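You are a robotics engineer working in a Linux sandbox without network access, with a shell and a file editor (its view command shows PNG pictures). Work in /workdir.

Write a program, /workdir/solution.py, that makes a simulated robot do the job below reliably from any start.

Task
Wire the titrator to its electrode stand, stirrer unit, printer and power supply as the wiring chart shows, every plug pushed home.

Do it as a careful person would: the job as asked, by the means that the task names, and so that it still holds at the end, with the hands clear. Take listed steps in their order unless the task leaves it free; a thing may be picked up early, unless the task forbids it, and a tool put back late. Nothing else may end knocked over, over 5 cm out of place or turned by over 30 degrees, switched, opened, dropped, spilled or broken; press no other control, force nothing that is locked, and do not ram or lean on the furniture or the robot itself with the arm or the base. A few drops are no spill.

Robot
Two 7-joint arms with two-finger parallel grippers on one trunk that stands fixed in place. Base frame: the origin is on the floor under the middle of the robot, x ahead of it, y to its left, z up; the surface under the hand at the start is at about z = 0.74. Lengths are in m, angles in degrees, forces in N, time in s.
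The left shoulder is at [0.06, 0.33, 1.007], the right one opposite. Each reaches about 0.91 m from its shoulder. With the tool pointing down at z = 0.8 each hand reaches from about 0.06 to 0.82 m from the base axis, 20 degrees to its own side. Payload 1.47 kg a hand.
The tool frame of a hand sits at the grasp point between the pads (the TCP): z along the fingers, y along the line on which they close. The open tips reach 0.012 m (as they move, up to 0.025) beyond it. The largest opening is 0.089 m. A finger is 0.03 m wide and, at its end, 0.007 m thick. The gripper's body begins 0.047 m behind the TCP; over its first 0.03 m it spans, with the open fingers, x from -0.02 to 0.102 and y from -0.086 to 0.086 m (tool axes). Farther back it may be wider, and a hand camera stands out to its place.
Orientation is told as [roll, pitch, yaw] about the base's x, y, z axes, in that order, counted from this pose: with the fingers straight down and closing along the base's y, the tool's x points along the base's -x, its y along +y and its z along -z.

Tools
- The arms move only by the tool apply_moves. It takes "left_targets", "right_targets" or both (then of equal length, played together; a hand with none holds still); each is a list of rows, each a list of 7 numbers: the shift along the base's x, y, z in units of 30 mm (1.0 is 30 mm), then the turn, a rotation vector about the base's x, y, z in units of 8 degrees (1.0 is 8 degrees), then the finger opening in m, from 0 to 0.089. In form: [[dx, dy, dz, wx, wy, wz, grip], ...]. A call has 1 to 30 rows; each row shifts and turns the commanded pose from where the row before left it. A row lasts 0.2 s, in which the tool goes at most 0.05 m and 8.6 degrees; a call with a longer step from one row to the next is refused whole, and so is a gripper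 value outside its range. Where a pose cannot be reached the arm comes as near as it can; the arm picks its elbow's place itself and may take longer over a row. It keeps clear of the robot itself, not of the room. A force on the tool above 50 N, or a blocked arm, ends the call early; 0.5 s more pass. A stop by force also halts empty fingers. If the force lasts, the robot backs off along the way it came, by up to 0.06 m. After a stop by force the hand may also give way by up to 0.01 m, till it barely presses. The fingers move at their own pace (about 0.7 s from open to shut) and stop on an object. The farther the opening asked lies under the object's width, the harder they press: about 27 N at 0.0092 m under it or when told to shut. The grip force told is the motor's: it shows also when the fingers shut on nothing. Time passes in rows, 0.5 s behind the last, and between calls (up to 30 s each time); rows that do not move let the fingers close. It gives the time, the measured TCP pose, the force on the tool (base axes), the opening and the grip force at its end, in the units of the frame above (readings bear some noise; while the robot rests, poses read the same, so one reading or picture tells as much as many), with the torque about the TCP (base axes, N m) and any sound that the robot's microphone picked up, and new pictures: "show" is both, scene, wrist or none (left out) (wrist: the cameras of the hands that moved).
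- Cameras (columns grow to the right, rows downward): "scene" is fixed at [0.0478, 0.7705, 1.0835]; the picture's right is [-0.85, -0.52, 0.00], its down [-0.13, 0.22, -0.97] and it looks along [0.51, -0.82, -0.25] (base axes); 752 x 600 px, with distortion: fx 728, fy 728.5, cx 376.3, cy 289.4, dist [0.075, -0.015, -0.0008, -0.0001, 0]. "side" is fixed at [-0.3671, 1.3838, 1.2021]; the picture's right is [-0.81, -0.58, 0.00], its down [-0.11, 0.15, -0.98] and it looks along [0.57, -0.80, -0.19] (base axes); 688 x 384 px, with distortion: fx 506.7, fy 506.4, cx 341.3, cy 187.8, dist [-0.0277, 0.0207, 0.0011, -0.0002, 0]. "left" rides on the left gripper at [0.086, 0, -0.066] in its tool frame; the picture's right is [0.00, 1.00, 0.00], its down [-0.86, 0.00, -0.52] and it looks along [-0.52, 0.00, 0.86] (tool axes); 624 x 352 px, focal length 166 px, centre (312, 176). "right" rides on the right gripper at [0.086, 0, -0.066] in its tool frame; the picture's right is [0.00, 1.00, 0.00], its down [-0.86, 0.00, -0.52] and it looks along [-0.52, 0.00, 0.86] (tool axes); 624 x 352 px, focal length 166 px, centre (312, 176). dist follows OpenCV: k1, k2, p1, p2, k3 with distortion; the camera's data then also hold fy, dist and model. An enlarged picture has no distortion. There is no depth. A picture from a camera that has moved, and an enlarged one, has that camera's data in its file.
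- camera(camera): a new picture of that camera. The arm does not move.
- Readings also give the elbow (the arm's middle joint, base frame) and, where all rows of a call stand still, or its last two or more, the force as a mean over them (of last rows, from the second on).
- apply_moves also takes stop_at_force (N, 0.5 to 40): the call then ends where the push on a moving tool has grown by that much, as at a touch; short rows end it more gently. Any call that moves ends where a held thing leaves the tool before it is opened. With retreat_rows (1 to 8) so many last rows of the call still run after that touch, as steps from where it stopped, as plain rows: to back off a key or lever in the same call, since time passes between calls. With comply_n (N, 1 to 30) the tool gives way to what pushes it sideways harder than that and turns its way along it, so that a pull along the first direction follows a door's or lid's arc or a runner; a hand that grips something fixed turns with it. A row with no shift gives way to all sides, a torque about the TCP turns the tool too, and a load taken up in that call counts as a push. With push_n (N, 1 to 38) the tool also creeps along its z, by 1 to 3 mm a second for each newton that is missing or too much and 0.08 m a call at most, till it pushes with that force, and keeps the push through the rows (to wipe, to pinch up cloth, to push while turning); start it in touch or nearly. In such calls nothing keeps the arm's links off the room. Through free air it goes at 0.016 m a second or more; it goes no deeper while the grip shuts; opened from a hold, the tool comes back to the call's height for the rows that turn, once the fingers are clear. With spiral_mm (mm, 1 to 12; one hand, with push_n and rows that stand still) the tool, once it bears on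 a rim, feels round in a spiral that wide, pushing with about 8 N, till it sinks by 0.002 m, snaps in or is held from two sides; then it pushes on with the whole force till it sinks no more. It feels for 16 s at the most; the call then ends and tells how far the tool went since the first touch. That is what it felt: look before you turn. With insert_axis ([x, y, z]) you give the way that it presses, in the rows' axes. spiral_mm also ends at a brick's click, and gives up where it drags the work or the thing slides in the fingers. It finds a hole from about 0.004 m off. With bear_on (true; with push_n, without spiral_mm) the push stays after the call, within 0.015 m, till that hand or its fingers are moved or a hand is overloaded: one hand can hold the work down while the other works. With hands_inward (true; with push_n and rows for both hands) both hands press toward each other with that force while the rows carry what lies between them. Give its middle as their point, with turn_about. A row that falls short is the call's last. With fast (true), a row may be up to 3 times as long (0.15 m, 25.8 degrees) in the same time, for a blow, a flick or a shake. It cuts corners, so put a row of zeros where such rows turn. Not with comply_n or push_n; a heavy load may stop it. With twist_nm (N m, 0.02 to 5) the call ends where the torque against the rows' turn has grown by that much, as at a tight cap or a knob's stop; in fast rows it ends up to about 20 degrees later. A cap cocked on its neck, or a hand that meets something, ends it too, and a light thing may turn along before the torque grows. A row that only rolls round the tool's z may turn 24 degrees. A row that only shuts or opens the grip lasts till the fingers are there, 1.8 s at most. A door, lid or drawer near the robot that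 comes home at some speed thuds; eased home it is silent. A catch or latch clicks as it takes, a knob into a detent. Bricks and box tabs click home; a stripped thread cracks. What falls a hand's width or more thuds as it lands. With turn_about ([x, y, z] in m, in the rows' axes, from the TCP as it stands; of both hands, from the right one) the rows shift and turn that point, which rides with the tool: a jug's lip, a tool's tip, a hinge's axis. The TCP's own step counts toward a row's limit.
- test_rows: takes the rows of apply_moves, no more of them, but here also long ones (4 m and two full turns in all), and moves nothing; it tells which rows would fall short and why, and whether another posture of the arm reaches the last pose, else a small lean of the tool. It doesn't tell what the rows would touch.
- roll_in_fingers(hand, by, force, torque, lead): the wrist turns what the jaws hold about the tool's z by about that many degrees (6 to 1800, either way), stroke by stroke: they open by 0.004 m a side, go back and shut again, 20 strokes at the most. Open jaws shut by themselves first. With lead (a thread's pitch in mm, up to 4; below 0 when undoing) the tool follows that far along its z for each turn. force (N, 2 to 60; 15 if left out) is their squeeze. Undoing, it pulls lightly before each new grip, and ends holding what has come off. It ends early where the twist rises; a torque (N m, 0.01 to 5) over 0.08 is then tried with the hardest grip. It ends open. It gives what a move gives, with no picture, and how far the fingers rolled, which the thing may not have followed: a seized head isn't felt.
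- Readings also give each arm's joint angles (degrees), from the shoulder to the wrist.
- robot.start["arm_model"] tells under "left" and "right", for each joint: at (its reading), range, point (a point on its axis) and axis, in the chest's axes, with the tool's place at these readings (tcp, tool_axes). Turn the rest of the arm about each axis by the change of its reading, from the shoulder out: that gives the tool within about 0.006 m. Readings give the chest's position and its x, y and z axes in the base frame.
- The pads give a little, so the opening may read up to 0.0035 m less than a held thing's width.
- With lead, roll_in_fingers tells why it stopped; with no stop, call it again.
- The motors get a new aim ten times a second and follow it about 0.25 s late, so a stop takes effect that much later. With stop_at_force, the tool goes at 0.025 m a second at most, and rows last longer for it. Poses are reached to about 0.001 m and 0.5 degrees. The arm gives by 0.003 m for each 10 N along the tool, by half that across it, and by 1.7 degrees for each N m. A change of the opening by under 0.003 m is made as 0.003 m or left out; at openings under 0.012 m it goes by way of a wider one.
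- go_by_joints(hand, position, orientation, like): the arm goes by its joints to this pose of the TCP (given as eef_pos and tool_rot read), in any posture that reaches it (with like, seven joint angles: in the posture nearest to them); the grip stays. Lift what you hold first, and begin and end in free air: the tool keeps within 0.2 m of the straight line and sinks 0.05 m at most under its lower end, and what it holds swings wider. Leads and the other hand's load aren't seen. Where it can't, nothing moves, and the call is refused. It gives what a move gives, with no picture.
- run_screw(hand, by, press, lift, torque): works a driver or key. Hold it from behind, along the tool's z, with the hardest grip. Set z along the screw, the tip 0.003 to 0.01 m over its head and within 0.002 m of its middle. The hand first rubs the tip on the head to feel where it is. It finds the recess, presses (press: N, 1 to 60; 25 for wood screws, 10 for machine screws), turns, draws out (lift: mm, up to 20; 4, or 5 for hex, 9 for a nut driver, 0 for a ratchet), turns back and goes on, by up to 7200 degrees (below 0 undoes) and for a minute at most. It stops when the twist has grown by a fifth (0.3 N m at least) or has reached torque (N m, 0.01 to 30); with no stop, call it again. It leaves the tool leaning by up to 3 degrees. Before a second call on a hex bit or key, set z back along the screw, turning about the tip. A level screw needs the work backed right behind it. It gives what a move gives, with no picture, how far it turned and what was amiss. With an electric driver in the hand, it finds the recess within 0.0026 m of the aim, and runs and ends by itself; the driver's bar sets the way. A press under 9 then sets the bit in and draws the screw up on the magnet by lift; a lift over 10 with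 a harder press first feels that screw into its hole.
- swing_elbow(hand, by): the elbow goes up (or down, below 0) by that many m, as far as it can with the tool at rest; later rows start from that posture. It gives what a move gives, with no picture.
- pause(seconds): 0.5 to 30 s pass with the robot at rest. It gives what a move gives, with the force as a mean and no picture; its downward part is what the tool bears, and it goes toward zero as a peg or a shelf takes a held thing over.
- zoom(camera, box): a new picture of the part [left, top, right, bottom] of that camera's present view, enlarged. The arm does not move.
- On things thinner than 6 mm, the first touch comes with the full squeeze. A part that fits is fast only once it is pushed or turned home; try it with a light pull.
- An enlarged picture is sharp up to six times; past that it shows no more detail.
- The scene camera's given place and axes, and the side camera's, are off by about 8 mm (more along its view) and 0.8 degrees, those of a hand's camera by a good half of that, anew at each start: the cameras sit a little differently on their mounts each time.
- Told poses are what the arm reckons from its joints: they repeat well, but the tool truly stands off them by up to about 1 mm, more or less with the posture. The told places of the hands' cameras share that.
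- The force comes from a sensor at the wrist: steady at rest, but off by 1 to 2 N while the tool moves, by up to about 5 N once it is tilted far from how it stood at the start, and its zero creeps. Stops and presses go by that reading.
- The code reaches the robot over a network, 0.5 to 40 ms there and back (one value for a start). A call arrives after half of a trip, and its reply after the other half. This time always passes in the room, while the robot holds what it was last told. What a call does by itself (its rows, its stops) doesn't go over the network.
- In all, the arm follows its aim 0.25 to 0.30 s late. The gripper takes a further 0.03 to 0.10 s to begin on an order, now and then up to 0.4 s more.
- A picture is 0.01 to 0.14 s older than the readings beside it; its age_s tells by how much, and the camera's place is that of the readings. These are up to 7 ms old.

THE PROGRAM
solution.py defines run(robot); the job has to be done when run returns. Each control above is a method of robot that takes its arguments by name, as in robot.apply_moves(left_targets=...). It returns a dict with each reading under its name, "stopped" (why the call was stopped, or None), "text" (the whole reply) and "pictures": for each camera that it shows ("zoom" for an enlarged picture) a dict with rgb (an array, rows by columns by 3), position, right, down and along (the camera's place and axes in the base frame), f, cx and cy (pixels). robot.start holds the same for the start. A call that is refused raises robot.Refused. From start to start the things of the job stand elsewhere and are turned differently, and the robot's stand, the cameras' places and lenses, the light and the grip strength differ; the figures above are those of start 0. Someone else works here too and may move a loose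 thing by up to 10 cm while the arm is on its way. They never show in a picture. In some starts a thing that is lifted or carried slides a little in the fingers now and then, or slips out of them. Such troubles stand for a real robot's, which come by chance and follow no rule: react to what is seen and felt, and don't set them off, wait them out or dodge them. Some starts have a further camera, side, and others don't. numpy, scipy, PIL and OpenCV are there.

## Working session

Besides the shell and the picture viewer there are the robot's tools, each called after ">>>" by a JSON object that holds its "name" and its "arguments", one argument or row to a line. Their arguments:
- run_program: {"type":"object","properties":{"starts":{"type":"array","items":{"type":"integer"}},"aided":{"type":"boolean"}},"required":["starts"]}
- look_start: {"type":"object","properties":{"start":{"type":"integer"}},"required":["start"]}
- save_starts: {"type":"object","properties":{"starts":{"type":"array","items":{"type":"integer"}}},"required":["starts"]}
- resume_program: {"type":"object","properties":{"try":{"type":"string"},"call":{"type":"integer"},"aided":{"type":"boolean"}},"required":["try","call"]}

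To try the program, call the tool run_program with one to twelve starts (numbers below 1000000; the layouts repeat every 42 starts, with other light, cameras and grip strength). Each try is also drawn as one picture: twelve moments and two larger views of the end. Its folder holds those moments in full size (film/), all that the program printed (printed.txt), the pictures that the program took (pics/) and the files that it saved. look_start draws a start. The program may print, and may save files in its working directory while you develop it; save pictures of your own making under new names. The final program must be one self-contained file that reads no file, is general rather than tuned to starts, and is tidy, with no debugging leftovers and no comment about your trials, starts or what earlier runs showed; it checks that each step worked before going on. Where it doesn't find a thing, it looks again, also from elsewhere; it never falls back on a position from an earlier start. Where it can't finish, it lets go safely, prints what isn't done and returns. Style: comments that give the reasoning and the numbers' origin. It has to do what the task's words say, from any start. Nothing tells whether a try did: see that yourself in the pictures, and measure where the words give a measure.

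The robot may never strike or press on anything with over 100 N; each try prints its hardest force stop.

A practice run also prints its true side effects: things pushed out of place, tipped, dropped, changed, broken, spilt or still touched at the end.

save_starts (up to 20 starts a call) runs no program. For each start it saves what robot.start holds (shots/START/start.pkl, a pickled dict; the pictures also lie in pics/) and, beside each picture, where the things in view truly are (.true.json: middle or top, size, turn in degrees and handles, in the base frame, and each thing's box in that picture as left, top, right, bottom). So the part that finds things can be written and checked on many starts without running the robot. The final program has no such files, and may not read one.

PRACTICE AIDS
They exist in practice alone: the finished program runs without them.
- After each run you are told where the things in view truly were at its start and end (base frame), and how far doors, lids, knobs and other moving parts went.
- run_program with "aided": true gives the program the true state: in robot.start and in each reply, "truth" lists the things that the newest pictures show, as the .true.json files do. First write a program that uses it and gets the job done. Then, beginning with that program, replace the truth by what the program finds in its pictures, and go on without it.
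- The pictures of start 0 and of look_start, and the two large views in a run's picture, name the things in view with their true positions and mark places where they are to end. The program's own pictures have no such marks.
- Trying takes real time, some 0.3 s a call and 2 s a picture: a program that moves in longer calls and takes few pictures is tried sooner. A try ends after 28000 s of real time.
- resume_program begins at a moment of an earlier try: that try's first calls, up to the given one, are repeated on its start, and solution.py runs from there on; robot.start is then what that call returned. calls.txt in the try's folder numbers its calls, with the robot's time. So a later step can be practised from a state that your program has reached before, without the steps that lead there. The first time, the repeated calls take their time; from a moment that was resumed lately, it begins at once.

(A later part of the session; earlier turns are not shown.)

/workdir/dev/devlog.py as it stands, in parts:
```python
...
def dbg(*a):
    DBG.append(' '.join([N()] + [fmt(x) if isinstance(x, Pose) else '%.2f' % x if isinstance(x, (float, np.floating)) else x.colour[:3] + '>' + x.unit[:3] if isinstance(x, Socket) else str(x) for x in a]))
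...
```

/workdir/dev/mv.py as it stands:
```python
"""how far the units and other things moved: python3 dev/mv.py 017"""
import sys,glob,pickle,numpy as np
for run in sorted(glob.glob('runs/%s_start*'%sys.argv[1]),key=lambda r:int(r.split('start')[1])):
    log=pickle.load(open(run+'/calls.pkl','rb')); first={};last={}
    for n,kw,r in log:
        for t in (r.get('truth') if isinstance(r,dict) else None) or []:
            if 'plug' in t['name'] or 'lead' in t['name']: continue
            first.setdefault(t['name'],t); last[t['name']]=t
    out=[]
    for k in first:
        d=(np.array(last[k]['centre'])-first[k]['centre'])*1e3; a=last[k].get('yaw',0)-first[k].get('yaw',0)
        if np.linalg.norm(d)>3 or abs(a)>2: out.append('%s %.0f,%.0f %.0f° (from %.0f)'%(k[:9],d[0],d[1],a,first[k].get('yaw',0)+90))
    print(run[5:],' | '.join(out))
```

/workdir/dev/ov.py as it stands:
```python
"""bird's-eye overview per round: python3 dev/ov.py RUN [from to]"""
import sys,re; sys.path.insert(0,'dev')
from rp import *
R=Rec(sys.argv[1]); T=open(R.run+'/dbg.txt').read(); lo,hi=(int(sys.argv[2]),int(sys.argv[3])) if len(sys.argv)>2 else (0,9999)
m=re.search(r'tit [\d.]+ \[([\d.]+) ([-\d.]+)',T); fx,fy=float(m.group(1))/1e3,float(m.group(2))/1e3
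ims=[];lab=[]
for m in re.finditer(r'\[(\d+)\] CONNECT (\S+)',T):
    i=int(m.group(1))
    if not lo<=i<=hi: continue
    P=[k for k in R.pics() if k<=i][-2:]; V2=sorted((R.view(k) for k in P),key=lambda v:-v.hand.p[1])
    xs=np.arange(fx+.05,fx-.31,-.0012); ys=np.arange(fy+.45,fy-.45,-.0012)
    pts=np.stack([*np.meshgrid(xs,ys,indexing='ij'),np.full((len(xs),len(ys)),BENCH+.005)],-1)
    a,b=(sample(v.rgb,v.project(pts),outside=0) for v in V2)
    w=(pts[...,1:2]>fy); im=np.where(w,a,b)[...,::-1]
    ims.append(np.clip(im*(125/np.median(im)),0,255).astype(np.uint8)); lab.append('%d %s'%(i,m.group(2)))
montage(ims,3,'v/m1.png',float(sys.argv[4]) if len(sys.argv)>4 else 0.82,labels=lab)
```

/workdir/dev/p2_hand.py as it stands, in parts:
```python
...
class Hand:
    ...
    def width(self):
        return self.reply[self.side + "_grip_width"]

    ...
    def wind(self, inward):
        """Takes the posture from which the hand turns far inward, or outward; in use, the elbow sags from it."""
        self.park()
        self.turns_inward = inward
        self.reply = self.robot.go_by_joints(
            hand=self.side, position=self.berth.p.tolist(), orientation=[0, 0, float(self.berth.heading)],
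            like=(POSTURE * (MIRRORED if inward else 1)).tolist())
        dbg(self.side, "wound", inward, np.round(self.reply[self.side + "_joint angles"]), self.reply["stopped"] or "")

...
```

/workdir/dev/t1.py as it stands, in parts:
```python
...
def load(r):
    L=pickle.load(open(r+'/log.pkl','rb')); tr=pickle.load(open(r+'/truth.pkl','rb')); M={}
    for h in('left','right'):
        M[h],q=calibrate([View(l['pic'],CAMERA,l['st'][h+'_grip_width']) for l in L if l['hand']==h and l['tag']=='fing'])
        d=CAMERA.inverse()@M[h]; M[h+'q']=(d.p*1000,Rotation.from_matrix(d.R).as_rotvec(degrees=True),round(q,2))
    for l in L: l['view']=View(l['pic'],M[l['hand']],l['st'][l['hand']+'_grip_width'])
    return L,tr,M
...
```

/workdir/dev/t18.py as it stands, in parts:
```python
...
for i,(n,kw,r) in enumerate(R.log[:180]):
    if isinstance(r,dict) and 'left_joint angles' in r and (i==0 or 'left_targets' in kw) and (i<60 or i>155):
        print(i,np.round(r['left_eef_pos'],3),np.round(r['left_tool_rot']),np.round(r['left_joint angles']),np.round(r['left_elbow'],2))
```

```bash
cd /workdir; python3 dev/ev.py 018 | cut -c1-200; python3 dev/mv.py 018; grep -v "push \[" runs/018_start28/dbg.txt | grep -v "plugs\|wound False" | cut -c1-150 | sed -n '/CONNECT blu/,$p' | head -120;  rm -f v/m1.png; python3 dev/ov.py 018_start28 0 999 0.6
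```

```text
018_start25 connects 9 calls 362 real 1305 home 1 2 1 1 2 2 2 2 | 
    entries 104:-24,0,30(0/318) 240:-24,0,30(0/112)
    [230] TROUBLE there is no room beside the red plug
018_start26 connects 10 calls 393 real 1295 home 2 2 2 3 1 1 2 2 | 
    entries 109:12,0,30(3/297) 147:-12,0,30(3/90)
    [276] TROUBLE there is no room beside the blue plug
    [337] TROUBLE there is no room beside the yellow plug
018_start27 connects 14 calls 476 real 1611 home 2 3 2 2 2 2 2 2 | 
    entries 69:24,0,30(0/81) 104:-48,0,23(11/296) 123:36,0,23(5/156) 157:0,-32,30(1/183)
    [113] TROUBLE the black plug is not squarely in the fingers
    [171] TROUBLE the black plug has to be taken anew
    [307] TROUBLE there is no room beside the red plug
    [332] TROUBLE the red plug has to be taken anew
    [357] TROUBLE the red plug has to be taken anew
    [418] TROUBLE the red plug has to be taken anew
018_start28 connects 12 calls 479 real 1655 home 2 1 3 3 2 2 2 2 | 
    entries 31:36,0,23(5/290) 109:24,0,30(32/186) 169:0,-32,30(0/148) 195:36,0,30(0/183) 220:12,0,30(0/42) 255:0,32,30(0/88) 432:0,32,23(0/199)
    [149] pushed False 40.68 slid 31.96
    [157] TROUBLE the blue plug does not go home
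    [185] TROUBLE the blue plug is tilted in the fingers
    [210] TROUBLE the blue plug has slid in the fingers
    [276] TROUBLE the black plug has slid in the fingers
018_start29 connects 8 calls 340 real 1257 home 2 1 2 3 2 1 2 1 | 
    entries 107:24,0,30(0/312)
018_start30 connects 11 calls 415 real 1408 home 2 2 2 1 3 1 1 2 | solution.py:763: RuntimeWarning: invalid value encountered in scalar divide /   dbg("  crossing", at, widths.min() / widths.max())
    entries 217:12,0,23(46/89) 366:0,-32,30(0/230)
    [170] TROUBLE the black plug has slid in the fingers
018_start31 connects 12 calls 426 real 1461 home 2 1 2 2 1 -1 1 2 |  try: _run(LOG) /          ~~~~^^^^^ /   File "solution.py", line 1628, in run /     job.work() /     ~~~~~~~~^^ /   File "solution.
    entries 57:12,0,30(0/41) 215:12,0,30(0/146) 290:0,0,23(2/21) 351:12,0,30(5/65) 386:36,0,23(1/199)
    [341] TROUBLE there is no room beside the black plug
018_start32 connects 8 calls 333 real 1243 home 2 1 1 1 2 1 2 1 | 
    entries 102:24,0,30(0/298) 285:-24,0,30(0/117)
018_start33 connects 9 calls 361 real 1317 home 2 1 3 2 3 2 2 3 | 
    entries 142:-24,0,30(0/318) 216:-48,0,23(1/225)
    [305] TROUBLE there is no room beside the blue plug
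018_start34 connects 8 calls 334 real 1246 home 3 2 3 1 1 2 1 1 | 
    entries 106:-36,0,30(0/264) 287:12,0,30(0/134)
018_start35 connects 8 calls 330 real 1274 home 2 2 2 2 3 2 2 2 | 
    entries 31:12,0,30(0/11) 176:-24,0,30(0/61) 214:-24,0,30(0/71)
018_start36 connects 12 calls 410 real 1379 home 1 2 3 2 2 3 1 3 | 
    entries 214:0,32,30(0/220) 231:0,32,30(0/203) 324:12,0,30(0/11) 360:0,32,30(0/298)
    [221] TROUBLE the fingers met something beside the blue plug
    [238] TROUBLE the fingers met something beside the blue plug
    [255] TROUBLE the blue plug lies badly
    [279] TROUBLE there is no room beside the blue plug
018_start25 
018_start26 
018_start27 
018_start28 titrator 7,-2 3° (from -1)
018_start29 
018_start30 
018_start31 
018_start32 
018_start33 
018_start34 
018_start35 
018_start36 
[101] CONNECT blu>tit [494.2 -279.5 746.5|0.0 0.0 70.0] failures 0 wound 0 goal None
[106] right wound True [-60. -34. 20. 127. 11. 85. 136.] 
[109] above 0.80 [-0.7 0.0 0.0|0.0 0.0 -4.7] 0.98
[109] entry [24. 0. 30.] 32 direct 186 solid 2
[112] hover [1.7 5.3 0.0|0.0 0.0 -0.3] 0.86
[114] down [-0.6 0.4 0.3|0.1 -0.3 -0.2] False
[115] width 16.00 [11.4 -0.0 -23.4|0.0 0.0 0.0]
[118] hold 16.00 [9.8 0.0 -24.4|-0.1 4.1 0.0] 1.00
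[120] face titrator 0.84 fit [-1.9 -8.2 2.5|0.1 -0.0 0.3] 0.96
[123] hold 16.00 [9.7 -0.0 -24.4|-0.1 4.6 0.1] 1.00
[123] lineup face [0.5 0.5 -1.4|0.0 0.0 0.0] 1.00
[127] touch [-16.55 -65.61 54.99] [-0.2 0.1 0.2]
[149] eased [31.96 -80. 50.67] [-2.91 0.54 1.]
[149] pushed False 40.68 slid 31.96
[151] lay down [428.7 -107.9 746.5|0.0 0.0 0.0]
[157] TROUBLE the blue plug does not go home
[163] plan 0.58 blu>pri bla>tit blu>tit yel>tit red>ele yel>sti
[163] CONNECT blu>pri [467.6 -295.4 746.5|0.0 0.0 20.0] failures 0 wound 0 goal None
[169] above 0.74 [-0.2 0.1 0.0|0.0 0.0 2.3] 1.00
[169] entry [0. -32. 30.] 0 direct 148 solid 0
[172] hover [-2.6 3.2 0.0|0.0 0.0 -0.1] 0.92
[174] down [-0.3 -0.1 0.2|-0.3 -0.3 0.1] False
[175] width 16.00 [11.2 0.0 -23.2|0.0 0.0 0.0]
[179] hold 16.00 [13.1 -0.0 -20.7|0.0 -5.6 -0.5] 0.92
[179] lay down [458.7 -248.3 746.5|0.0 0.0 0.0]
[185] TROUBLE the blue plug is tilted in the fingers
[189] plan 0.46 blu>pri bla>tit blu>tit yel>tit red>ele yel>sti
[189] CONNECT blu>pri [464.5 -248.4 746.5|0.0 0.0 0.0] failures 1 wound 0 goal None
[195] above 0.81 [-0.5 0.1 0.0|0.0 0.0 -0.7] 1.00
[195] entry [36. 0. 30.] 0 direct 183 solid 0
[198] hover [0.3 0.4 0.0|0.0 0.0 0.1] 0.91
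[200] down [-0.2 -0.5 -0.5|0.3 0.1 -0.0] False
[201] width 16.00 [11.2 0.0 -22.5|0.0 0.0 0.0]
[204] hold 16.00 [7.7 0.0 -20.2|-0.1 -5.6 0.1] 0.98
[204] lay down [468.7 -258.1 746.5|0.0 0.0 0.0]
[210] TROUBLE the blue plug has slid in the fingers
[214] plan 0.66 blu>pri bla>tit blu>tit yel>tit red>ele yel>sti
[214] CONNECT blu>pri [468.9 -257.4 746.5|0.0 0.0 0.0] failures 2 wound 0 goal None
[220] above 0.89 [-0.1 -0.7 0.0|0.0 0.0 -2.8] 1.00
[220] entry [12. 0. 30.] 0 direct 42 solid 0
[223] hover [-2.2 0.5 0.0|0.0 0.0 0.2] 0.99
[225] down [0.3 -0.7 0.4|-0.2 -0.3 0.0] False
[226] width 16.00 [10.6 0.0 -23.4|0.0 0.0 0.0]
[229] hold 16.00 [9.5 0.0 -23.0|-0.0 -0.6 0.0] 1.00
[231] face printer 0.84 fit [-5.1 0.4 2.6|-0.0 0.1 0.4] 0.95
[234] hold 16.00 [9.4 0.0 -22.9|-0.0 -0.3 0.1] 1.00
[234] lineup face [-1.0 -1.3 -2.5|0.0 0.0 0.0] 1.00
[237] touch [1.33 0.44 -0.39] [-0.8 0.11 0.2]
[242] eased [9.37 -0.09 -0.24] [0.4 0.6 -2.4]
[242] pushed True 7.60 slid -0.13
[249] plan 0.27 bla>tit blu>tit yel>tit red>ele yel>sti
[249] CONNECT bla>tit [465.9 -183.9 746.5|0.0 0.0 60.0] failures 0 wound 0 goal None
[255] above 0.64 [2.4 -1.3 0.0|0.0 0.0 4.0] 0.47
[255] entry [0. 32. 30.] 0 direct 88 solid 0
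[258] hover [-0.0 6.6 0.0|0.0 0.0 -5.7] 0.81
[260] down [-0.3 -0.5 0.4|0.3 -0.2 -0.1] False
[261] width 16.00 [11.3 0.0 -23.4|0.0 0.0 0.0]
[265] hold 16.00 [9.3 0.0 -23.6|-0.0 0.4 0.4] 0.92
[267] face titrator 0.86 fit [-24.6 -7.3 0.6|-0.1 -0.2 3.8] 1.00
[270] hold 16.00 [8.1 -0.0 -21.6|-0.0 -4.2 0.4] 0.81
[270] lay down [394.0 -173.3 746.5|0.0 0.0 0.0]
[276] TROUBLE the black plug has slid in the fingers
[280] plan 0.22 bla>tit blu>tit yel>tit red>ele yel>sti
[280] CONNECT bla>tit [412.2 -173.0 746.5|0.0 0.0 60.0] failures 1 wound 0 goal None
[286] above 0.71 [2.2 -0.5 0.0|0.0 0.0 2.5] 0.95
[286] entry [0. 0. 30.] 0 direct 0 solid 0
[289] hover [0.5 5.9 0.0|0.0 0.0 -0.1] 0.97
[291] down [-0.5 -1.1 -0.2|0.3 0.1 0.1] False
[292] width 16.00 [11.6 0.0 -20.2|0.0 0.0 0.0]
[295] hold 16.00 [9.6 -0.1 -20.2|0.0 -0.1 0.1] 0.94
[297] face titrator 0.87 fit [-0.7 -0.2 1.0|0.0 0.2 -0.2] 1.00
[300] hold 16.00 [9.3 -0.1 -19.7|0.0 -1.1 0.1] 0.77
[300] lineup face [-0.9 1.6 -2.6|0.0 0.0 0.0] 1.00
[303] touch [1.55 -0.41 -0.02] [-0.39 0.22 0.3]
[309] eased [11.17 -0.19 -0.02] [-4.07 -1.42 2.3]
[309] pushed True 9.72 slid 0.67
[316] plan 0.20 blu>tit yel>tit red>ele yel>sti
[316] CONNECT blu>tit [428.5 -114.7 746.5|0.0 0.0 120.0] failures 1 wound 0 goal None
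[322] above 0.92 [2.4 -2.4 0.0|0.0 0.0 -1.1] 1.00
[322] entry [0. 0. 30.] 0 direct 0 solid 0
[325] hover [4.2 4.0 0.0|0.0 0.0 0.1] 1.00
[327] down [0.2 -0.0 -0.4|-0.0 0.1 0.3] False
[328] width 16.00 [10.9 -0.0 -20.2|0.0 0.0 0.0]
[331] hold 16.00 [10.4 -0.2 -20.2|-0.0 0.0 0.1] 1.00
[333] face titrator 0.83 fit [0.9 0.7 4.1|0.2 -0.1 -0.2] 1.00
[336] hold 16.00 [10.2 0.0 -20.0|-0.1 -0.3 0.3] 1.00
[336] lineup face [0.2 1.7 -3.6|0.0 0.0 0.0] 0.83
[338] touch [2.55 0.44 -0.88] [-0.91 -0.16 -0.3]
[345] eased [10.95 -0.36 -0.89] [-0.12 -0.5 -2.1]
[345] pushed True 14.35 slid 1.45
[352] plan 0.25 yel>tit red>ele yel>sti
[352] CONNECT yel>tit [377.1 225.0 746.5|0.0 0.0 -10.0] failures 0 wound 0 goal None
[358] above 0.86 [-0.6 0.6 0.0|0.0 0.0 3.7] 1.00
[358] entry [0. 0. 30.] 0 direct 0 solid 0
[361] hover [-1.8 0.0 0.0|0.0 0.0 0.2] 1.00
[363] down [0.4 0.6 0.1|-0.1 -0.3 0.2] False
[364] width 16.00 [10.6 -0.0 -20.7|0.0 0.0 0.0]
[367] hold 16.00 [11.0 0.0 -20.8|-0.1 0.4 0.3] 0.95
[369] face titrator 0.83 fit [-0.7 4.9 2.8|0.1 -0.1 -0.1] 1.00
[372] hold 16.00 [10.8 0.0 -20.5|-0.1 -0.2 0.2] 1.00
[372] lineup face [0.1 -2.4 -3.2|0.0 0.0 0.0] 1.00
[375] touch [3.45 -0.39 -0.23] [-0.7 0.03 -0.1]
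[382] eased [14.37 -0.3 -0.64] [-0.9 -0.06 0.]
[382] pushed True 11.00 slid 0.87
[389] plan 0.72 red>ele yel>sti
[389] CONNECT red>ele [481.3 125.6 746.5|0.0 0.0 10.0] failures 0 wound 0 goal None
[395] above 0.92 [-0.1 -0.4 0.0|0.0 0.0 -1.8] 1.00
[395] entry [0. 0. 30.] 0 direct 0 solid 0
[398] hover [-1.3 1.1 0.0|0.0 0.0 0.1] 0.98
[400] down [0.1 -0.5 0.6|0.1 -0.0 -0.1] False
[401] width 16.00 [11.0 0.0 -21.0|0.0 0.0 0.0]
[404] hold 16.00 [10.9 -0.0 -20.9|-0.0 -0.3 0.1] 1.00
[406] face electrode stand 0.74 fit [-3.7 -0.3 2.1|0.1 0.0 -1.8] 1.00
[409] hold 16.00 [10.9 0.0 -20.7|-0.0 -0.5 0.0] 1.00
[409] lineup face [-0.8 1.1 -2.6|0.0 0.0 0.0] 1.00
[412] touch [2.41 -0.33 -0.06] [-0.09 -0.3 0.3]
[419] eased [14.05 -0.4 0.12] [-0.57 -1.02 0.2]
[419] pushed True 7.15 slid -0.45
[426] plan 0.00 yel>sti
[426] CONNECT yel>sti [389.5 255.9 746.5|0.0 0.0 100.0] failures 0 wound 0 goal None
```

View /workdir/v/m1.png

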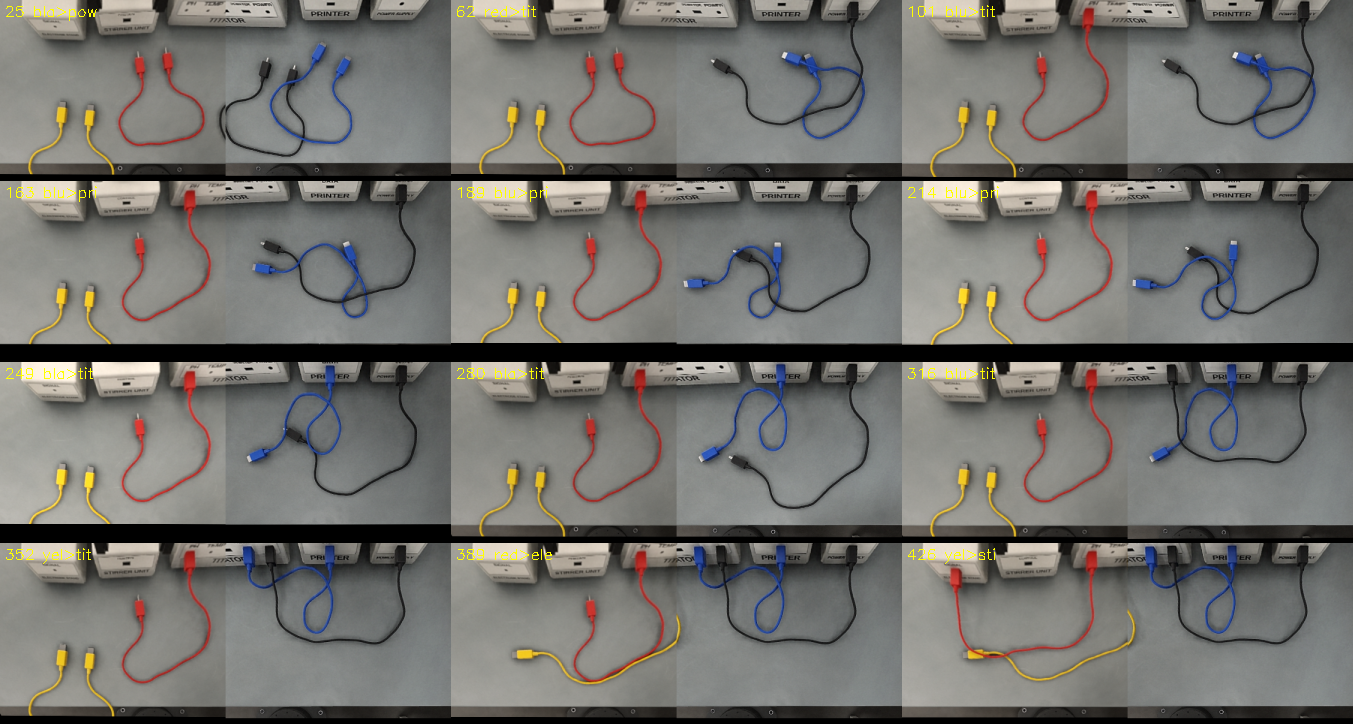

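```bash
cd /workdir; python3 - <<'E'
import pickle,numpy as np
log=pickle.load(open('runs/018_start28/calls.pkl','rb'))
for i in list(range(116,132))+[148,149,150,151]:
    n,kw,r=log[i]
    if 'right_eef_pos' in r and n!='zoom':
        rows=np.array(kw.get('right_targets',[[0]*7]))
        print(i,n,len(rows),(rows[:,:3].sum(0)*30).round(1),(rows[:,3:6].sum(0)*8).round(1),r['right_eef_pos'],r['right_tool_rot'],r['right_joint angles'],r['right_force'],r['stopped'])
        if 122<i<128: print('    ',[l for l in r['text'].split('\n') if not l.startswith(('left','right','chest','time','truth'))][:4])
    else: print(i,n,r['text'][:200] if n=='test_rows' else '')
print([ (j['range']) for j in log[0][2]['arm_model']['right']['joints']] if 'joints' in log[0][2]['arm_model']['right'] else log[0][2]['arm_model']['right'].keys())
E
python3 - <<'E'
import glob,pickle,numpy as np
for run in sorted(glob.glob('/workdir/runs/01[1-8]_start*')):
    try: log=pickle.load(open(run+'/calls.pkl','rb'))
    except OSError: continue
    seen=set()
    for n,kw,r in log:
        for t in (r.get('truth') if isinstance(r,dict) else None) or []:
            if 'plug' in t['name'] and abs(t['centre'][2]-.785)<.002 and abs(t['yaw']-90)<25 and t['tilt']>85: seen.add(t['name'])
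    if seen: print(run,seen)
E
```

```text
116 test_rows every row is in reach
117 apply_moves 10 [  0.   0. 110.] [0. 0. 0.] [0.4855, -0.287, 0.8799] [0.1, -0.3, 64.8] [-95.6, 5.8, 101.9, 133.6, -7.3, 47.7, 126.4] [0.1, -0.3, -0.1] None
118 zoom 
119 apply_moves 12 [ -9.8 134.1  -4.4] [ 16.4 -26.7 -64.6] [0.4798, -0.2051, 0.8767] [-3.6, -19.1, 25.3] [-158.4, 8.1, 174.8, 149.6, -4.2, 19.0, 175.4] [-0.2, -0.6, -1.1] None
120 zoom 
121 apply_moves 10 [ 16.9  98.2 -45.1] [  0.4  15.6 -25.5] [0.481, -0.2032, 0.8751] [-2.5, -18.4, 24.2] [-157.6, 7.3, 174.1, 148.7, -2.3, 20.0, 174.8] [-0.2, -0.4, -1.1] None
122 apply_moves 11 [ 26.7  96.1 -67.5] [ -0.4  14.6 -24.7] [0.4828, -0.1994, 0.8715] [-2.1, -18.2, 23.6] [-157.2, 6.2, 174.2, 148.1, -1.9, 19.8, 175.4] [0.0, -0.8, -0.8] None
123 zoom 
124 apply_moves 30 [ 35.3  92.7 -61.3] [ -0.6  13.9 -24.3] [0.4865, -0.1952, 0.8671] [-0.8, -17.3, 22.2] [-156.4, 4.4, 173.7, 146.5, 0.4, 20.6, 174.9] [0.0, -0.5, -0.5] None
     []
125 apply_moves 28 [ 31.6  88.5 -56.9] [ -1.5  12.8 -23.1] [0.489, -0.1911, 0.8633] [0.2, -16.3, 20.5] [-155.8, 2.9, 173.5, 145.1, 1.7, 21.5, 175.7] [0.2, -0.7, -0.9] None
     []
126 apply_moves 26 [ 29.1  84.4 -53.1] [ -2.1  11.6 -21.7] [0.4922, -0.1866, 0.8589] [1.2, -15.5, 19.5] [-155.2, 1.2, 173.3, 143.6, 3.7, 22.2, 175.3] [0.1, -0.7, -0.8] None
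     []
127 apply_moves 13 [11.  -0.2  0. ] [0. 0. 0.] [0.5028, -0.1858, 0.8584] [1.2, -15.5, 19.5] [-154.7, -0.6, 172.5, 141.5, 4.4, 22.5, 174.3] [-0.1, -0.6, -0.6] None
     []
128 apply_moves 6 [ 4.  -0.1  0. ] [-1.  1. -1.] [0.5072, -0.1863, 0.8586] [0.7, -14.3, 18.4] [-125.4, -2.1, 143.2, 139.7, 4.8, 24.4, 175.4] [0.1, -0.3, -0.8] None
129 apply_moves 6 [4. 0. 0.] [-1.  1. -1.] [0.5115, -0.186, 0.8587] [-0.1, -12.8, 17.7] [-113.3, -4.4, 131.3, 137.5, 6.6, 27.0, 175.2] [0.2, -0.7, -0.5] None
130 apply_moves 6 [ 4.  -0.1  0.1] [-0.7  1.  -1. ] [0.5155, -0.1857, 0.8585] [-0.6, -11.5, 16.8] [-113.3, -6.1, 131.3, 135.5, 7.6, 29.2, 175.6] [-0.5, -0.6, -0.5] None
131 apply_moves 6 [ 4.  -0.1  0.1] [-0.2  1.  -1. ] [0.5191, -0.1864, 0.8585] [-0.5, -10.8, 15.7] [-113.5, -7.4, 131.2, 134.1, 9.0, 30.5, 175.5] [-0.3, 0.1, -0.5] None
148 apply_moves 5 [ 2.  -0.3  1.5] [-0.2 -0.5 -1. ] [0.5531, -0.1882, 0.8615] [0.2, -3.9, 0.1] [-98.8, -36.7, 107.5, 117.0, 43.2, 54.8, 166.6] [-40.6, -1.3, 3.3] None
149 apply_moves 22 [-17.6   2.2  -7.4] [0.4 3.4 1.3] [0.5529, -0.1883, 0.8614] [0.1, -3.7, 0.3] [-98.5, -36.8, 107.1, 117.1, 43.3, 55.0, 166.4] [-2.8, -0.1, 0.2] None
150 apply_moves 8 [-30.    0.6   0. ] [0. 0. 0.] [0.5239, -0.1879, 0.8605] [0.1, -3.9, 0.1] [-89.5, -36.6, 100.5, 123.3, 45.1, 54.2, 165.6] [0.2, -0.4, 0.0] None
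151 apply_moves 3 [ 0.  0. 30.] [0. 0. 0.] [0.524, -0.188, 0.8913] [0.2, -3.9, 0.2] [-86.2, -35.4, 95.3, 121.7, 42.1, 58.0, 167.2] [-0.1, -0.3, -0.4] None
dict_keys(['at', 'range', 'point', 'axis', 'slides', 'tcp', 'tool_axes'])
/workdir/runs/014_start16 {'black plug'}
/workdir/runs/018_start28 {'blue plug'}
```

```bash
cd /workdir; awk -F'[][]' '($2>=140 && $2<=175) || ($2>=280 && $2<=450)' runs/018_start27/dbg.txt | grep -v "push \[\|plugs\|wound False\|above\|hover\|down \[.*False" | cut -c1-150;  rm -f v/m1.png; python3 dev/ov.py 018_start27 0 999 0.6
```

```text
[144] eased [11.39 0.1 -1.02] [-0.59 -0.16 -0.3]
[144] pushed True 8.23 slid 1.89
[151] plan 0.12 bla>tit red>ele red>tit yel>tit yel>sti
[151] CONNECT bla>tit [473.2 13.0 746.5|0.0 0.0 110.0] failures 1 wound 0 goal None
[157] entry [0. -32. 30.] 1 direct 183 solid 0
[163] width 16.00 [11.0 -0.0 -22.8|0.0 0.0 0.0]
[165] lay down [557.6 -88.9 746.5|0.0 0.0 0.0]
[171] TROUBLE the black plug has to be taken anew
[175] plan 0.12 red>ele red>tit bla>tit yel>tit yel>sti
[175] CONNECT red>ele [612.2 69.8 746.5|0.0 0.0 -10.0] failures 0 wound 0 goal None
[285] plan 0.99 red>tit yel>sti
[285] CONNECT red>tit [620.1 31.6 746.5|0.0 0.0 -70.0] failures 0 wound 0 goal None
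[293] entry None None direct 183 solid 0
[299] DRAW left red>tit [620.1 31.6 746.5|0.0 0.0 -70.0] wound 0 at 4 cost 16 [588.6 85.4 765.0|0.0 0.0 -24.0] to [548.12 145.35 746.5]
[302] down [-0.2 0.1 0.3|0.1 -0.2 -0.3] True
[303] pinched 3.50
[304] drawn [547.9 145.4 768.9|-0.2 0.1 -23.8] 3.50 
[307] TROUBLE there is no room beside the red plug
[311] plan 0.61 red>tit yel>sti
[311] CONNECT red>tit [595.6 107.1 746.5|0.0 0.0 -60.0] failures 1 wound 0 goal None
[319] entry [0. 0. 30.] 0 direct 0 solid 0
[325] width 16.00 [9.9 -0.0 -21.2|0.0 0.0 0.0]
[326] lay down [558.1 94.3 746.5|0.0 0.0 0.0]
[332] TROUBLE the red plug has to be taken anew
[336] plan 0.59 red>tit yel>sti
[336] CONNECT red>tit [578.4 103.9 746.5|0.0 0.0 -60.0] failures 2 wound 0 goal None
[344] entry [0. 0. 30.] 0 direct 0 solid 0
[350] width 16.00 [11.5 0.0 -20.5|0.0 0.0 0.0]
[351] lay down [548.1 110.3 746.5|0.0 0.0 0.0]
[357] TROUBLE the red plug has to be taken anew
[361] plan 0.71 red>tit yel>sti
[361] CONNECT yel>sti [580.4 275.1 746.5|0.0 0.0 60.0] failures 0 wound 0 goal None
[367] entry [0. 0. 30.] 0 direct 0 solid 0
[373] width 16.00 [10.5 0.0 -20.4|0.0 0.0 0.0]
[376] hold 16.00 [9.1 0.0 -20.6|-0.0 0.7 -0.1] 0.98
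[378] face stirrer unit 0.86 fit [-4.5 -1.1 2.6|-0.0 0.0 0.3] 1.00
[381] hold 16.00 [9.1 0.0 -20.6|-0.0 0.8 0.1] 1.00
[381] lineup face [-0.2 1.3 -2.9|0.0 0.0 0.0] 0.67
[384] touch [2.66 0.09 -1.06] [-0.39 -0.22 -0.6]
[390] eased [12.8 -0.29 -1.09] [0.32 -0.49 -3.1]
[390] pushed True 7.20 slid -0.70
[397] plan 0.00 red>tit
[397] CONNECT red>tit [580.8 120.1 746.5|0.0 0.0 -60.0] failures 3 wound 0 goal None
[405] entry [0. 0. 30.] 0 direct 0 solid 0
[411] width 16.00 [11.5 -0.0 -19.7|0.0 0.0 0.0]
[412] lay down [558.1 97.8 746.5|0.0 0.0 0.0]
[418] TROUBLE the red plug has to be taken anew
[422] plan 0.00 red>tit
[422] CONNECT red>tit [591.4 109.3 746.5|0.0 0.0 -50.0] failures 4 wound 0 goal None
[428] entry [0. 0. 30.] 0 direct 0 solid 0
[434] width 16.00 [10.6 0.0 -20.7|0.0 0.0 0.0]
[437] hold 16.00 [10.1 0.1 -20.9|0.1 1.1 -0.0] 0.98
[439] face titrator 0.65 fit [-1.4 3.3 3.5|-0.1 0.1 -0.3] 0.96
[442] hold 16.00 [10.0 0.1 -20.7|0.0 0.7 -0.2] 1.00
[442] lineup face [0.7 -1.1 -3.2|0.0 0.0 0.0] 1.00
[446] touch [1.54 -0.53 -0.65] [-0.3 -0. -0.8]
```

View /workdir/v/m1.png

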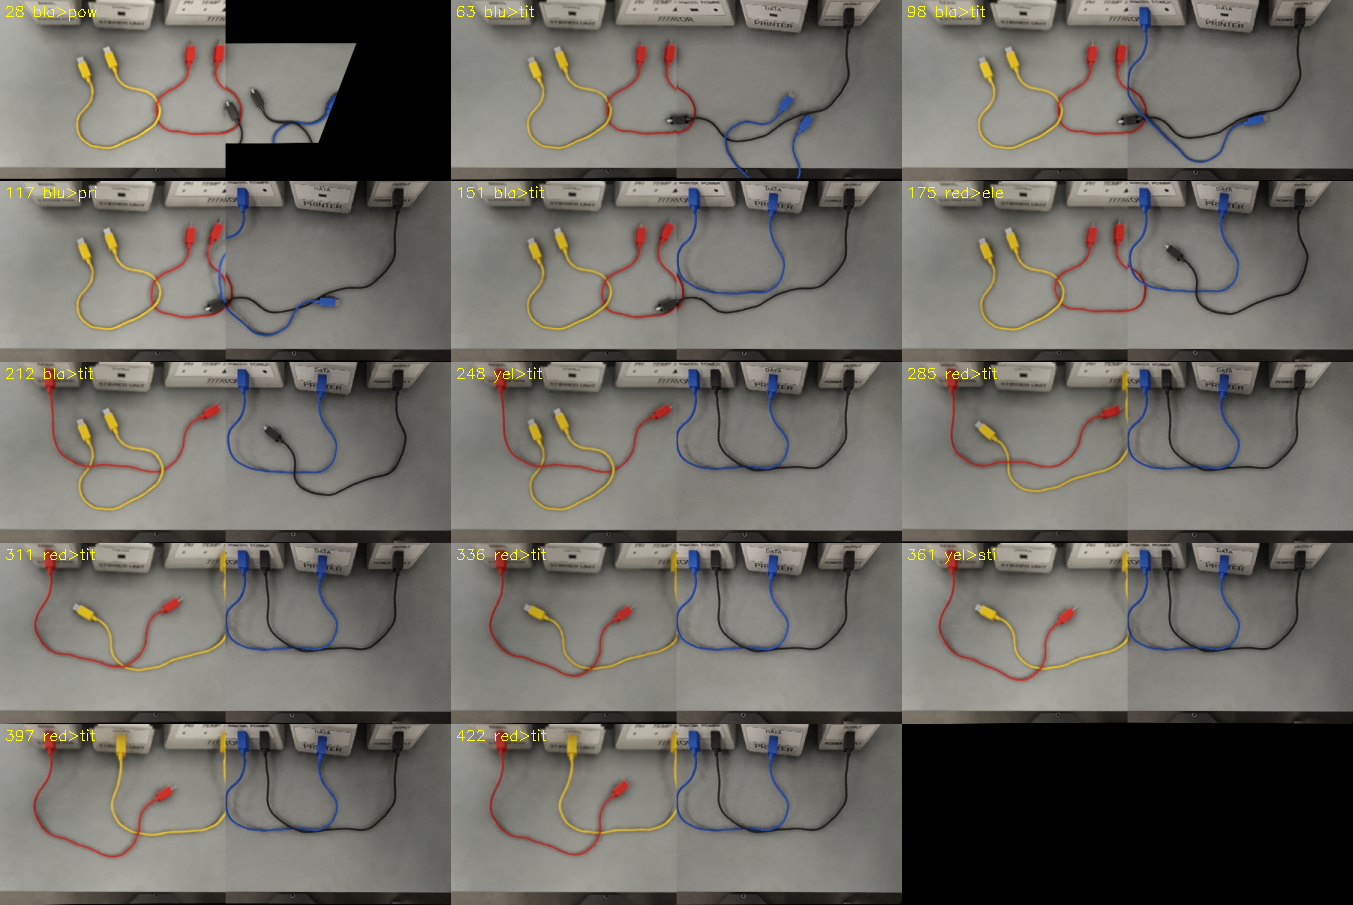

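```bash
cd /workdir; cat > dev/calls.py <<'E'
"""python3 dev/calls.py RUN from to [thing]"""
import sys,pickle,numpy as np
log=pickle.load(open('runs/%s/calls.pkl'%sys.argv[1],'rb')); name=sys.argv[4] if len(sys.argv)>4 else None
for i in range(int(sys.argv[2]),min(int(sys.argv[3])+1,len(log))):
    n,kw,r=log[i]
    if not isinstance(r,dict): print(i,n,r); continue
    h=kw.get('hand') or ('left' if 'left_targets' in kw else 'right')
    if n in('apply_moves','go_by_joints'):
        rows=np.array(kw.get(h+'_targets',[[0]*7]))
        T=[(t['centre'],t['yaw']+90,t['tilt']) for t in r.get('truth') or [] if t['name']==name]
        print(i,h[0],n[:5],len(rows),(rows[:,:3].sum(0)*30).round(),(rows[:,3:6].sum(0)*8).round(),r[h+'_eef_pos'],r[h+'_tool_rot'],np.round(r[h+'_joint angles']).astype(int),r[h+'_force'],r[h+'_grip_width'],(r['stopped'] or '')[:70],*T)
    else: print(i,n,'lr'[h=='right'] if n=='test_rows' else '',r['text'][:330].replace('\n',' ') if n=='test_rows' else '')
E
python3 dev/calls.py 018_start27 311 333 "red plug"; python3 dev/calls.py 018_start27 422 427
```

```text
311 zoom  
312 l apply 10 [-209.  298.   81.] [ 0.  0. 45.] [0.3299, 0.5003, 1.0801] [0.1, 0.2, 45.2] [ -39  -31    5  127    2   84 -170] [0.4, -0.6, 0.4] 0.0296  ([0.655, 0.33, 0.785], 0.0, 90) ([0.592, 0.104, 0.746], -59.0, 90)
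313 r apply 10 [-208. -301.   79.] [  0.  -0. -45.] [0.331, -0.4988, 1.0786] [0.1, 0.1, -44.6] [  31  -47  -40  125  -28   93 -136] [-1.0, 0.1, -0.4] 0.03  ([0.655, 0.33, 0.785], 0.0, 90) ([0.592, 0.104, 0.746], -59.0, 90)
314 l go_by 1 [0 0 0] [0 0 0] [0.33, 0.5, 1.0802] [-0.1, 0.1, 45.1] [  30  -46  -40  125  -28   93 -137] [0.3, -0.4, 0.5] 0.0296  ([0.655, 0.33, 0.785], 0.0, 90) ([0.592, 0.104, 0.746], -59.0, 90)
315 test_rows l left hand would fall short: row 2, 3, 4 (row 2: joint 7 at its end (1 is at the shoulder); short by 0.009 m and 2.0 degrees; another posture of the arm reaches the last pose)
316 r go_by 1 [0 0 0] [0 0 0] [0.3301, -0.5002, 1.0798] [0.1, 0.1, -45.2] [  31  -47  -40  125  -28   94 -136] [-1.0, 0.3, -0.2] 0.03  ([0.655, 0.33, 0.785], 0.0, 90) ([0.592, 0.104, 0.746], -59.0, 90)
317 test_rows r every row is in reach
318 r apply 18 [354. 607. -80.] [-0. -0. 45.] [0.635, 0.0221, 1.0106] [-0.1, -0.1, -6.1] [  37   57  -25   24   21  100 -147] [-0.9, 0.0, -0.3] 0.03  ([0.655, 0.33, 0.785], 0.0, 90) ([0.592, 0.104, 0.746], -59.0, 90)
319 zoom  
320 r apply 7 [-45.  93. -94.] [  0.   0. -54.] [0.5899, 0.1147, 0.918] [0.0, -0.2, -59.5] [ 50  55 -25  45  20  83 -88] [-0.8, 0.2, -0.1] 0.03  ([0.655, 0.33, 0.785], 0.0, 90) ([0.592, 0.104, 0.746], -59.0, 90)
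321 r apply 6 [   0.    0. -101.] [ 0.  0. -0.] [0.5906, 0.1156, 0.816] [-0.1, 0.3, -59.8] [ 53  59 -25  57  23  69 -90] [-1.0, -0.1, -0.5] 0.03  ([0.655, 0.33, 0.785], 0.0, 90) ([0.592, 0.104, 0.746], -59.0, 90)
322 zoom  
323 r apply 1 [-4. -2.  1.] [-0. -0.  0.] [0.5856, 0.1144, 0.818] [-0.1, -0.1, -59.8] [ 54  57 -26  59  23  68 -90] [-0.8, 0.2, -0.2] 0.03  ([0.655, 0.33, 0.785], 0.0, 90) ([0.592, 0.104, 0.746], -59.0, 90)
324 r apply 13 [  1.  -1. -51.] [ 0. -0.  0.] [0.5873, 0.1129, 0.7675] [-0.1, -0.1, -59.3] [ 53  61 -24  60  23  63 -91] [-0.8, 0.2, -0.3] 0.03  ([0.655, 0.33, 0.785], 0.0, 90) ([0.592, 0.104, 0.746], -59.0, 90)
325 r apply 1 [0. 0. 0.] [0. 0. 0.] [0.5873, 0.1129, 0.7677] [-0.1, -0.1, -59.3] [ 53  61 -24  60  23  63 -91] [-1.0, 0.2, 0.0] 0.016  ([0.655, 0.33, 0.785], 0.0, 90) ([0.592, 0.105, 0.747], -59.0, 90)
326 test_rows r right hand would fall short: row 2 (row 2: the arm is stretched; short by 0.025 m and 14.0 degrees; no clear posture reaches the last pose from here; it does with the tool turned by [11.0, -11.0, 0.0] degrees about the base axes)
327 r apply 6 [ 0.  0. 70.] [0. 0. 0.] [0.587, 0.1126, 0.8381] [-0.1, -0.1, -59.3] [ 53  56 -24  58  21  70 -90] [-0.9, 0.1, -0.6] 0.016  ([0.655, 0.33, 0.785], 0.0, 90) ([0.592, 0.105, 0.816], -59.0, 93)
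328 r apply 8 [-39. -18.  -0.] [ 0.  0. 59.] [0.549, 0.0943, 0.8373] [0.2, 0.1, 0.0] [  53   44  -17   78   14   61 -146] [-1.0, 0.2, -0.8] 0.016  ([0.655, 0.33, 0.785], 0.0, 90) ([0.558, 0.094, 0.816], 0.0, 95)
329 r apply 9 [  0.   0. -70.] [0. 0. 0.] [0.5488, 0.0941, 0.7699] [0.2, 0.1, -0.2] [  51   49  -14   80   14   53 -147] [-0.8, 0.4, -0.1] 0.016 stopped in row 9 (right hand): the force on the tool changed by as muc ([0.655, 0.33, 0.785], 0.0, 90) ([0.558, 0.094, 0.748], 0.0, 95)
330 r apply 1 [0. 0. 0.] [0. 0. 0.] [0.5488, 0.0941, 0.7698] [0.2, 0.1, -0.2] [  51   49  -14   80   14   53 -147] [-0.8, 0.3, -0.3] 0.023  ([0.655, 0.33, 0.785], 0.0, 90) ([0.559, 0.093, 0.747], -19.0, 88)
331 r apply 5 [ 0.  0. 50.] [0. 0. 0.] [0.5494, 0.0939, 0.8196] [0.2, 0.1, -0.2] [  51   45  -14   78   12   58 -146] [-0.9, 0.2, -0.5] 0.023  ([0.655, 0.33, 0.785], 0.0, 90) ([0.561, 0.094, 0.797], -14.0, 101)
332 r apply 3 [  0.   0. 100.] [0. 0. 0.] [0.5486, 0.0947, 0.9203] [0.3, 0.0, -0.2] [  52   39  -16   71   11   71 -145] [-1.0, 0.2, -0.1] 0.0226  ([0.655, 0.33, 0.785], 0.0, 90) ([0.575, 0.101, 0.746], -55.0, 90)
333 r apply 8 [ -10. -293.   80.] [-0.  0.  0.] [0.5382, -0.1986, 1.0] [-0.1, 0.2, 0.0] [  37    4  -23  107    2   70 -166] [-0.8, 0.1, -0.3] 0.03  ([0.655, 0.33, 0.785], 0.0, 90) ([0.575, 0.101, 0.746], -55.0, 90)
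422 zoom  
423 l apply 10 [-207.  297.   79.] [ 0. -0. 45.] [0.3306, 0.499, 1.0796] [0.4, -0.1, 45.0] [  31  -46  -40  125  -28   94 -136] [0.6, -0.3, 0.3] 0.03 
424 r apply 10 [-207. -302.   81.] [ -0.   0. -45.] [0.3315, -0.5002, 1.0801] [-0.1, 0.1, -45.1] [  18  -40  -34  126  -21   89 -144] [-1.1, 0.5, -0.4] 0.03 
425 l go_by 1 [0 0 0] [0 0 0] [0.3304, 0.5002, 1.0797] [-0.1, 0.1, 45.0] [  31  -47  -40  125  -28   94 -136] [0.5, -0.5, 0.5] 0.03 
426 test_rows l every row is in reach
427 l apply 14 [ 348. -391.  -80.] [  0.  -0. -45.] [0.6789, 0.1098, 1.0014] [0.0, -0.1, 0.3] [  37   46  -38   51   26   90 -170] [0.6, -0.1, 0.5] 0.03 
```

```bash
cd /workdir; python3 - <<'E'
import glob,re,collections,numpy as np
D=collections.defaultdict(list)
for f in sorted(glob.glob('runs/01[78]_start*/dbg.txt')):
    for i,s,o,q in re.findall(r'\[(\d+)\] inspect (\S+) (\S+) (\S+)',open(f).read()):
        D[s[:3]].append((float(o),float(q)))
        if float(q)<0.55 or float(o)>1.5: print(f,i,s,o,q)
for k,v in D.items(): v=np.array(v); print(k,len(v),np.percentile(v[:,0],[0,10,50,90,100]),np.percentile(v[:,1],[0,10,50,90,100]))
E
awk -F'[][]' '($2>=200 && $2<=325)' runs/018_start36/dbg.txt | grep -v "push \[\|plugs\|wound False" | cut -c1-150;  rm -f v/m1.png; python3 dev/ov.py 018_start36 0 999 0.6
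```

```text
runs/017_start18/dbg.txt 329 bla>pow 1.89 0.67
runs/018_start31/dbg.txt 425 blu>pri 3.36 1.00
runs/018_start36/dbg.txt 402 bla>pow -0.69 0.47
yel 48 [-1.57  -1.336 -0.99  -0.396  0.05 ] [0.97 1.   1.   1.   1.  ]
red 48 [-1.88  -1.475 -0.835 -0.119  0.46 ] [0.9   0.971 1.    1.    1.   ]
bla 47 [-1.39  -1.032 -0.68  -0.306  1.89 ] [0.47 0.67 0.71 0.74 0.8 ]
blu 47 [-1.37  -1.214 -0.75   0.284  3.36 ] [0.97 1.   1.   1.   1.  ]
[201] eased [14.59 0.29 -1.09] [-0.9 -0.4 0.1]
[201] pushed True 13.10 slid 0.09
[208] plan 0.00 blu>tit blu>pri yel>sti
[208] CONNECT blu>tit [455.7 -202.8 746.5|0.0 0.0 20.0] failures 0 wound 0 goal None
[214] above 0.71 [-0.1 -2.5 0.0|0.0 0.0 -7.4] 0.95
[214] entry [0. 32. 30.] 0 direct 220 solid 0
[217] hover [-1.1 1.1 0.0|0.0 0.0 0.0] 0.94
[219] down [-0.1 0.2 5.7|-0.1 -0.1 -0.0] True
[221] TROUBLE the fingers met something beside the blue plug
[225] plan 0.00 blu>tit blu>pri yel>sti
[225] CONNECT blu>tit [455.0 -204.6 746.5|0.0 0.0 20.0] failures 1 wound 0 goal None
[231] above 0.66 [1.5 -1.0 0.0|0.0 0.0 -5.3] 0.98
[231] entry [0. 32. 30.] 0 direct 203 solid 0
[234] hover [-2.8 0.8 0.0|0.0 0.0 -0.0] 0.94
[236] down [0.6 0.3 4.8|0.1 -0.2 -0.1] True
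[238] TROUBLE the fingers met something beside the blue plug
[242] plan 0.00 blu>tit blu>pri yel>sti
[242] CONNECT blu>tit [455.1 -204.1 746.5|0.0 0.0 20.0] failures 2 wound 0 goal None
[247] DRAW right blu>tit [455.1 -204.1 746.5|0.0 0.0 20.0] wound 0 at 4 cost 16 [397.3 -199.0 765.0|0.0 0.0 -64.0] to [363.67 -129.01 746.5]
[250] down [-0.1 1.3 0.6|0.3 0.3 0.2] True
[251] pinched 4.80
[252] drawn [390.3 -181.2 777.5|-0.0 0.1 -63.8] 5.20 stopped in row 5 (right hand): the force on the tool changed
[255] TROUBLE the blue plug lies badly
[259] plan 0.00 blu>tit blu>pri yel>sti
[259] CONNECT blu>pri [481.2 -234.9 746.5|0.0 0.0 0.0] failures 0 wound 0 goal None
[265] above 0.89 [0.7 0.6 0.0|0.0 0.0 2.9] 1.00
[265] entry None None direct 188 solid 64
[271] DRAW right blu>pri [481.2 -234.9 746.5|0.0 0.0 0.0] wound 0 at 5 cost 20 [414.8 -259.2 765.0|-0.0 -0.0 -126.0] to [363.67 -309.22 746.5]
[274] down [0.2 0.8 0.6|-0.0 0.2 0.1] True
[275] pinched 3.70
[276] drawn [364.3 -309.9 768.7|0.1 0.1 -126.4] 3.70 
[279] TROUBLE there is no room beside the blue plug
[283] plan 0.00 blu>tit blu>pri yel>sti
[283] CONNECT blu>pri [432.2 -277.7 746.5|0.0 0.0 -10.0] failures 1 wound 0 goal None
[289] above 0.88 [0.6 0.1 0.0|0.0 0.0 3.2] 1.00
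[289] entry [0. 0. 30.] 0 direct 0 solid 0
[292] hover [-1.5 -0.3 0.0|0.0 0.0 0.3] 1.00
[294] down [0.2 0.5 -0.1|0.1 0.0 0.3] False
[295] width 15.90 [11.0 -0.0 -20.3|0.0 0.0 0.0]
[298] hold 15.90 [10.9 0.1 -20.3|-0.1 -0.0 0.1] 1.00
[300] face printer 0.89 fit [-1.3 -1.4 1.6|-0.2 0.2 -0.3] 0.96
[303] hold 15.90 [10.9 0.1 -20.3|-0.2 -0.0 0.0] 1.00
[303] lineup face [-0.8 2.2 -2.2|0.0 0.0 0.0] 1.00
[305] touch [1.63 0.04 -0.16] [-0.6 0.3 0.5]
[311] eased [10.21 0.21 -0.07] [-3.7 -0.52 1.4]
[311] pushed True 7.30 slid 0.71
[318] plan 0.00 blu>tit yel>sti
[318] CONNECT yel>sti [424.0 323.2 746.5|0.0 0.0 80.0] failures 0 wound 0 goal None
[324] above 0.92 [0.3 0.6 0.0|0.0 0.0 2.4] 1.00
[324] entry [12. 0. 30.] 0 direct 11 solid 0
```

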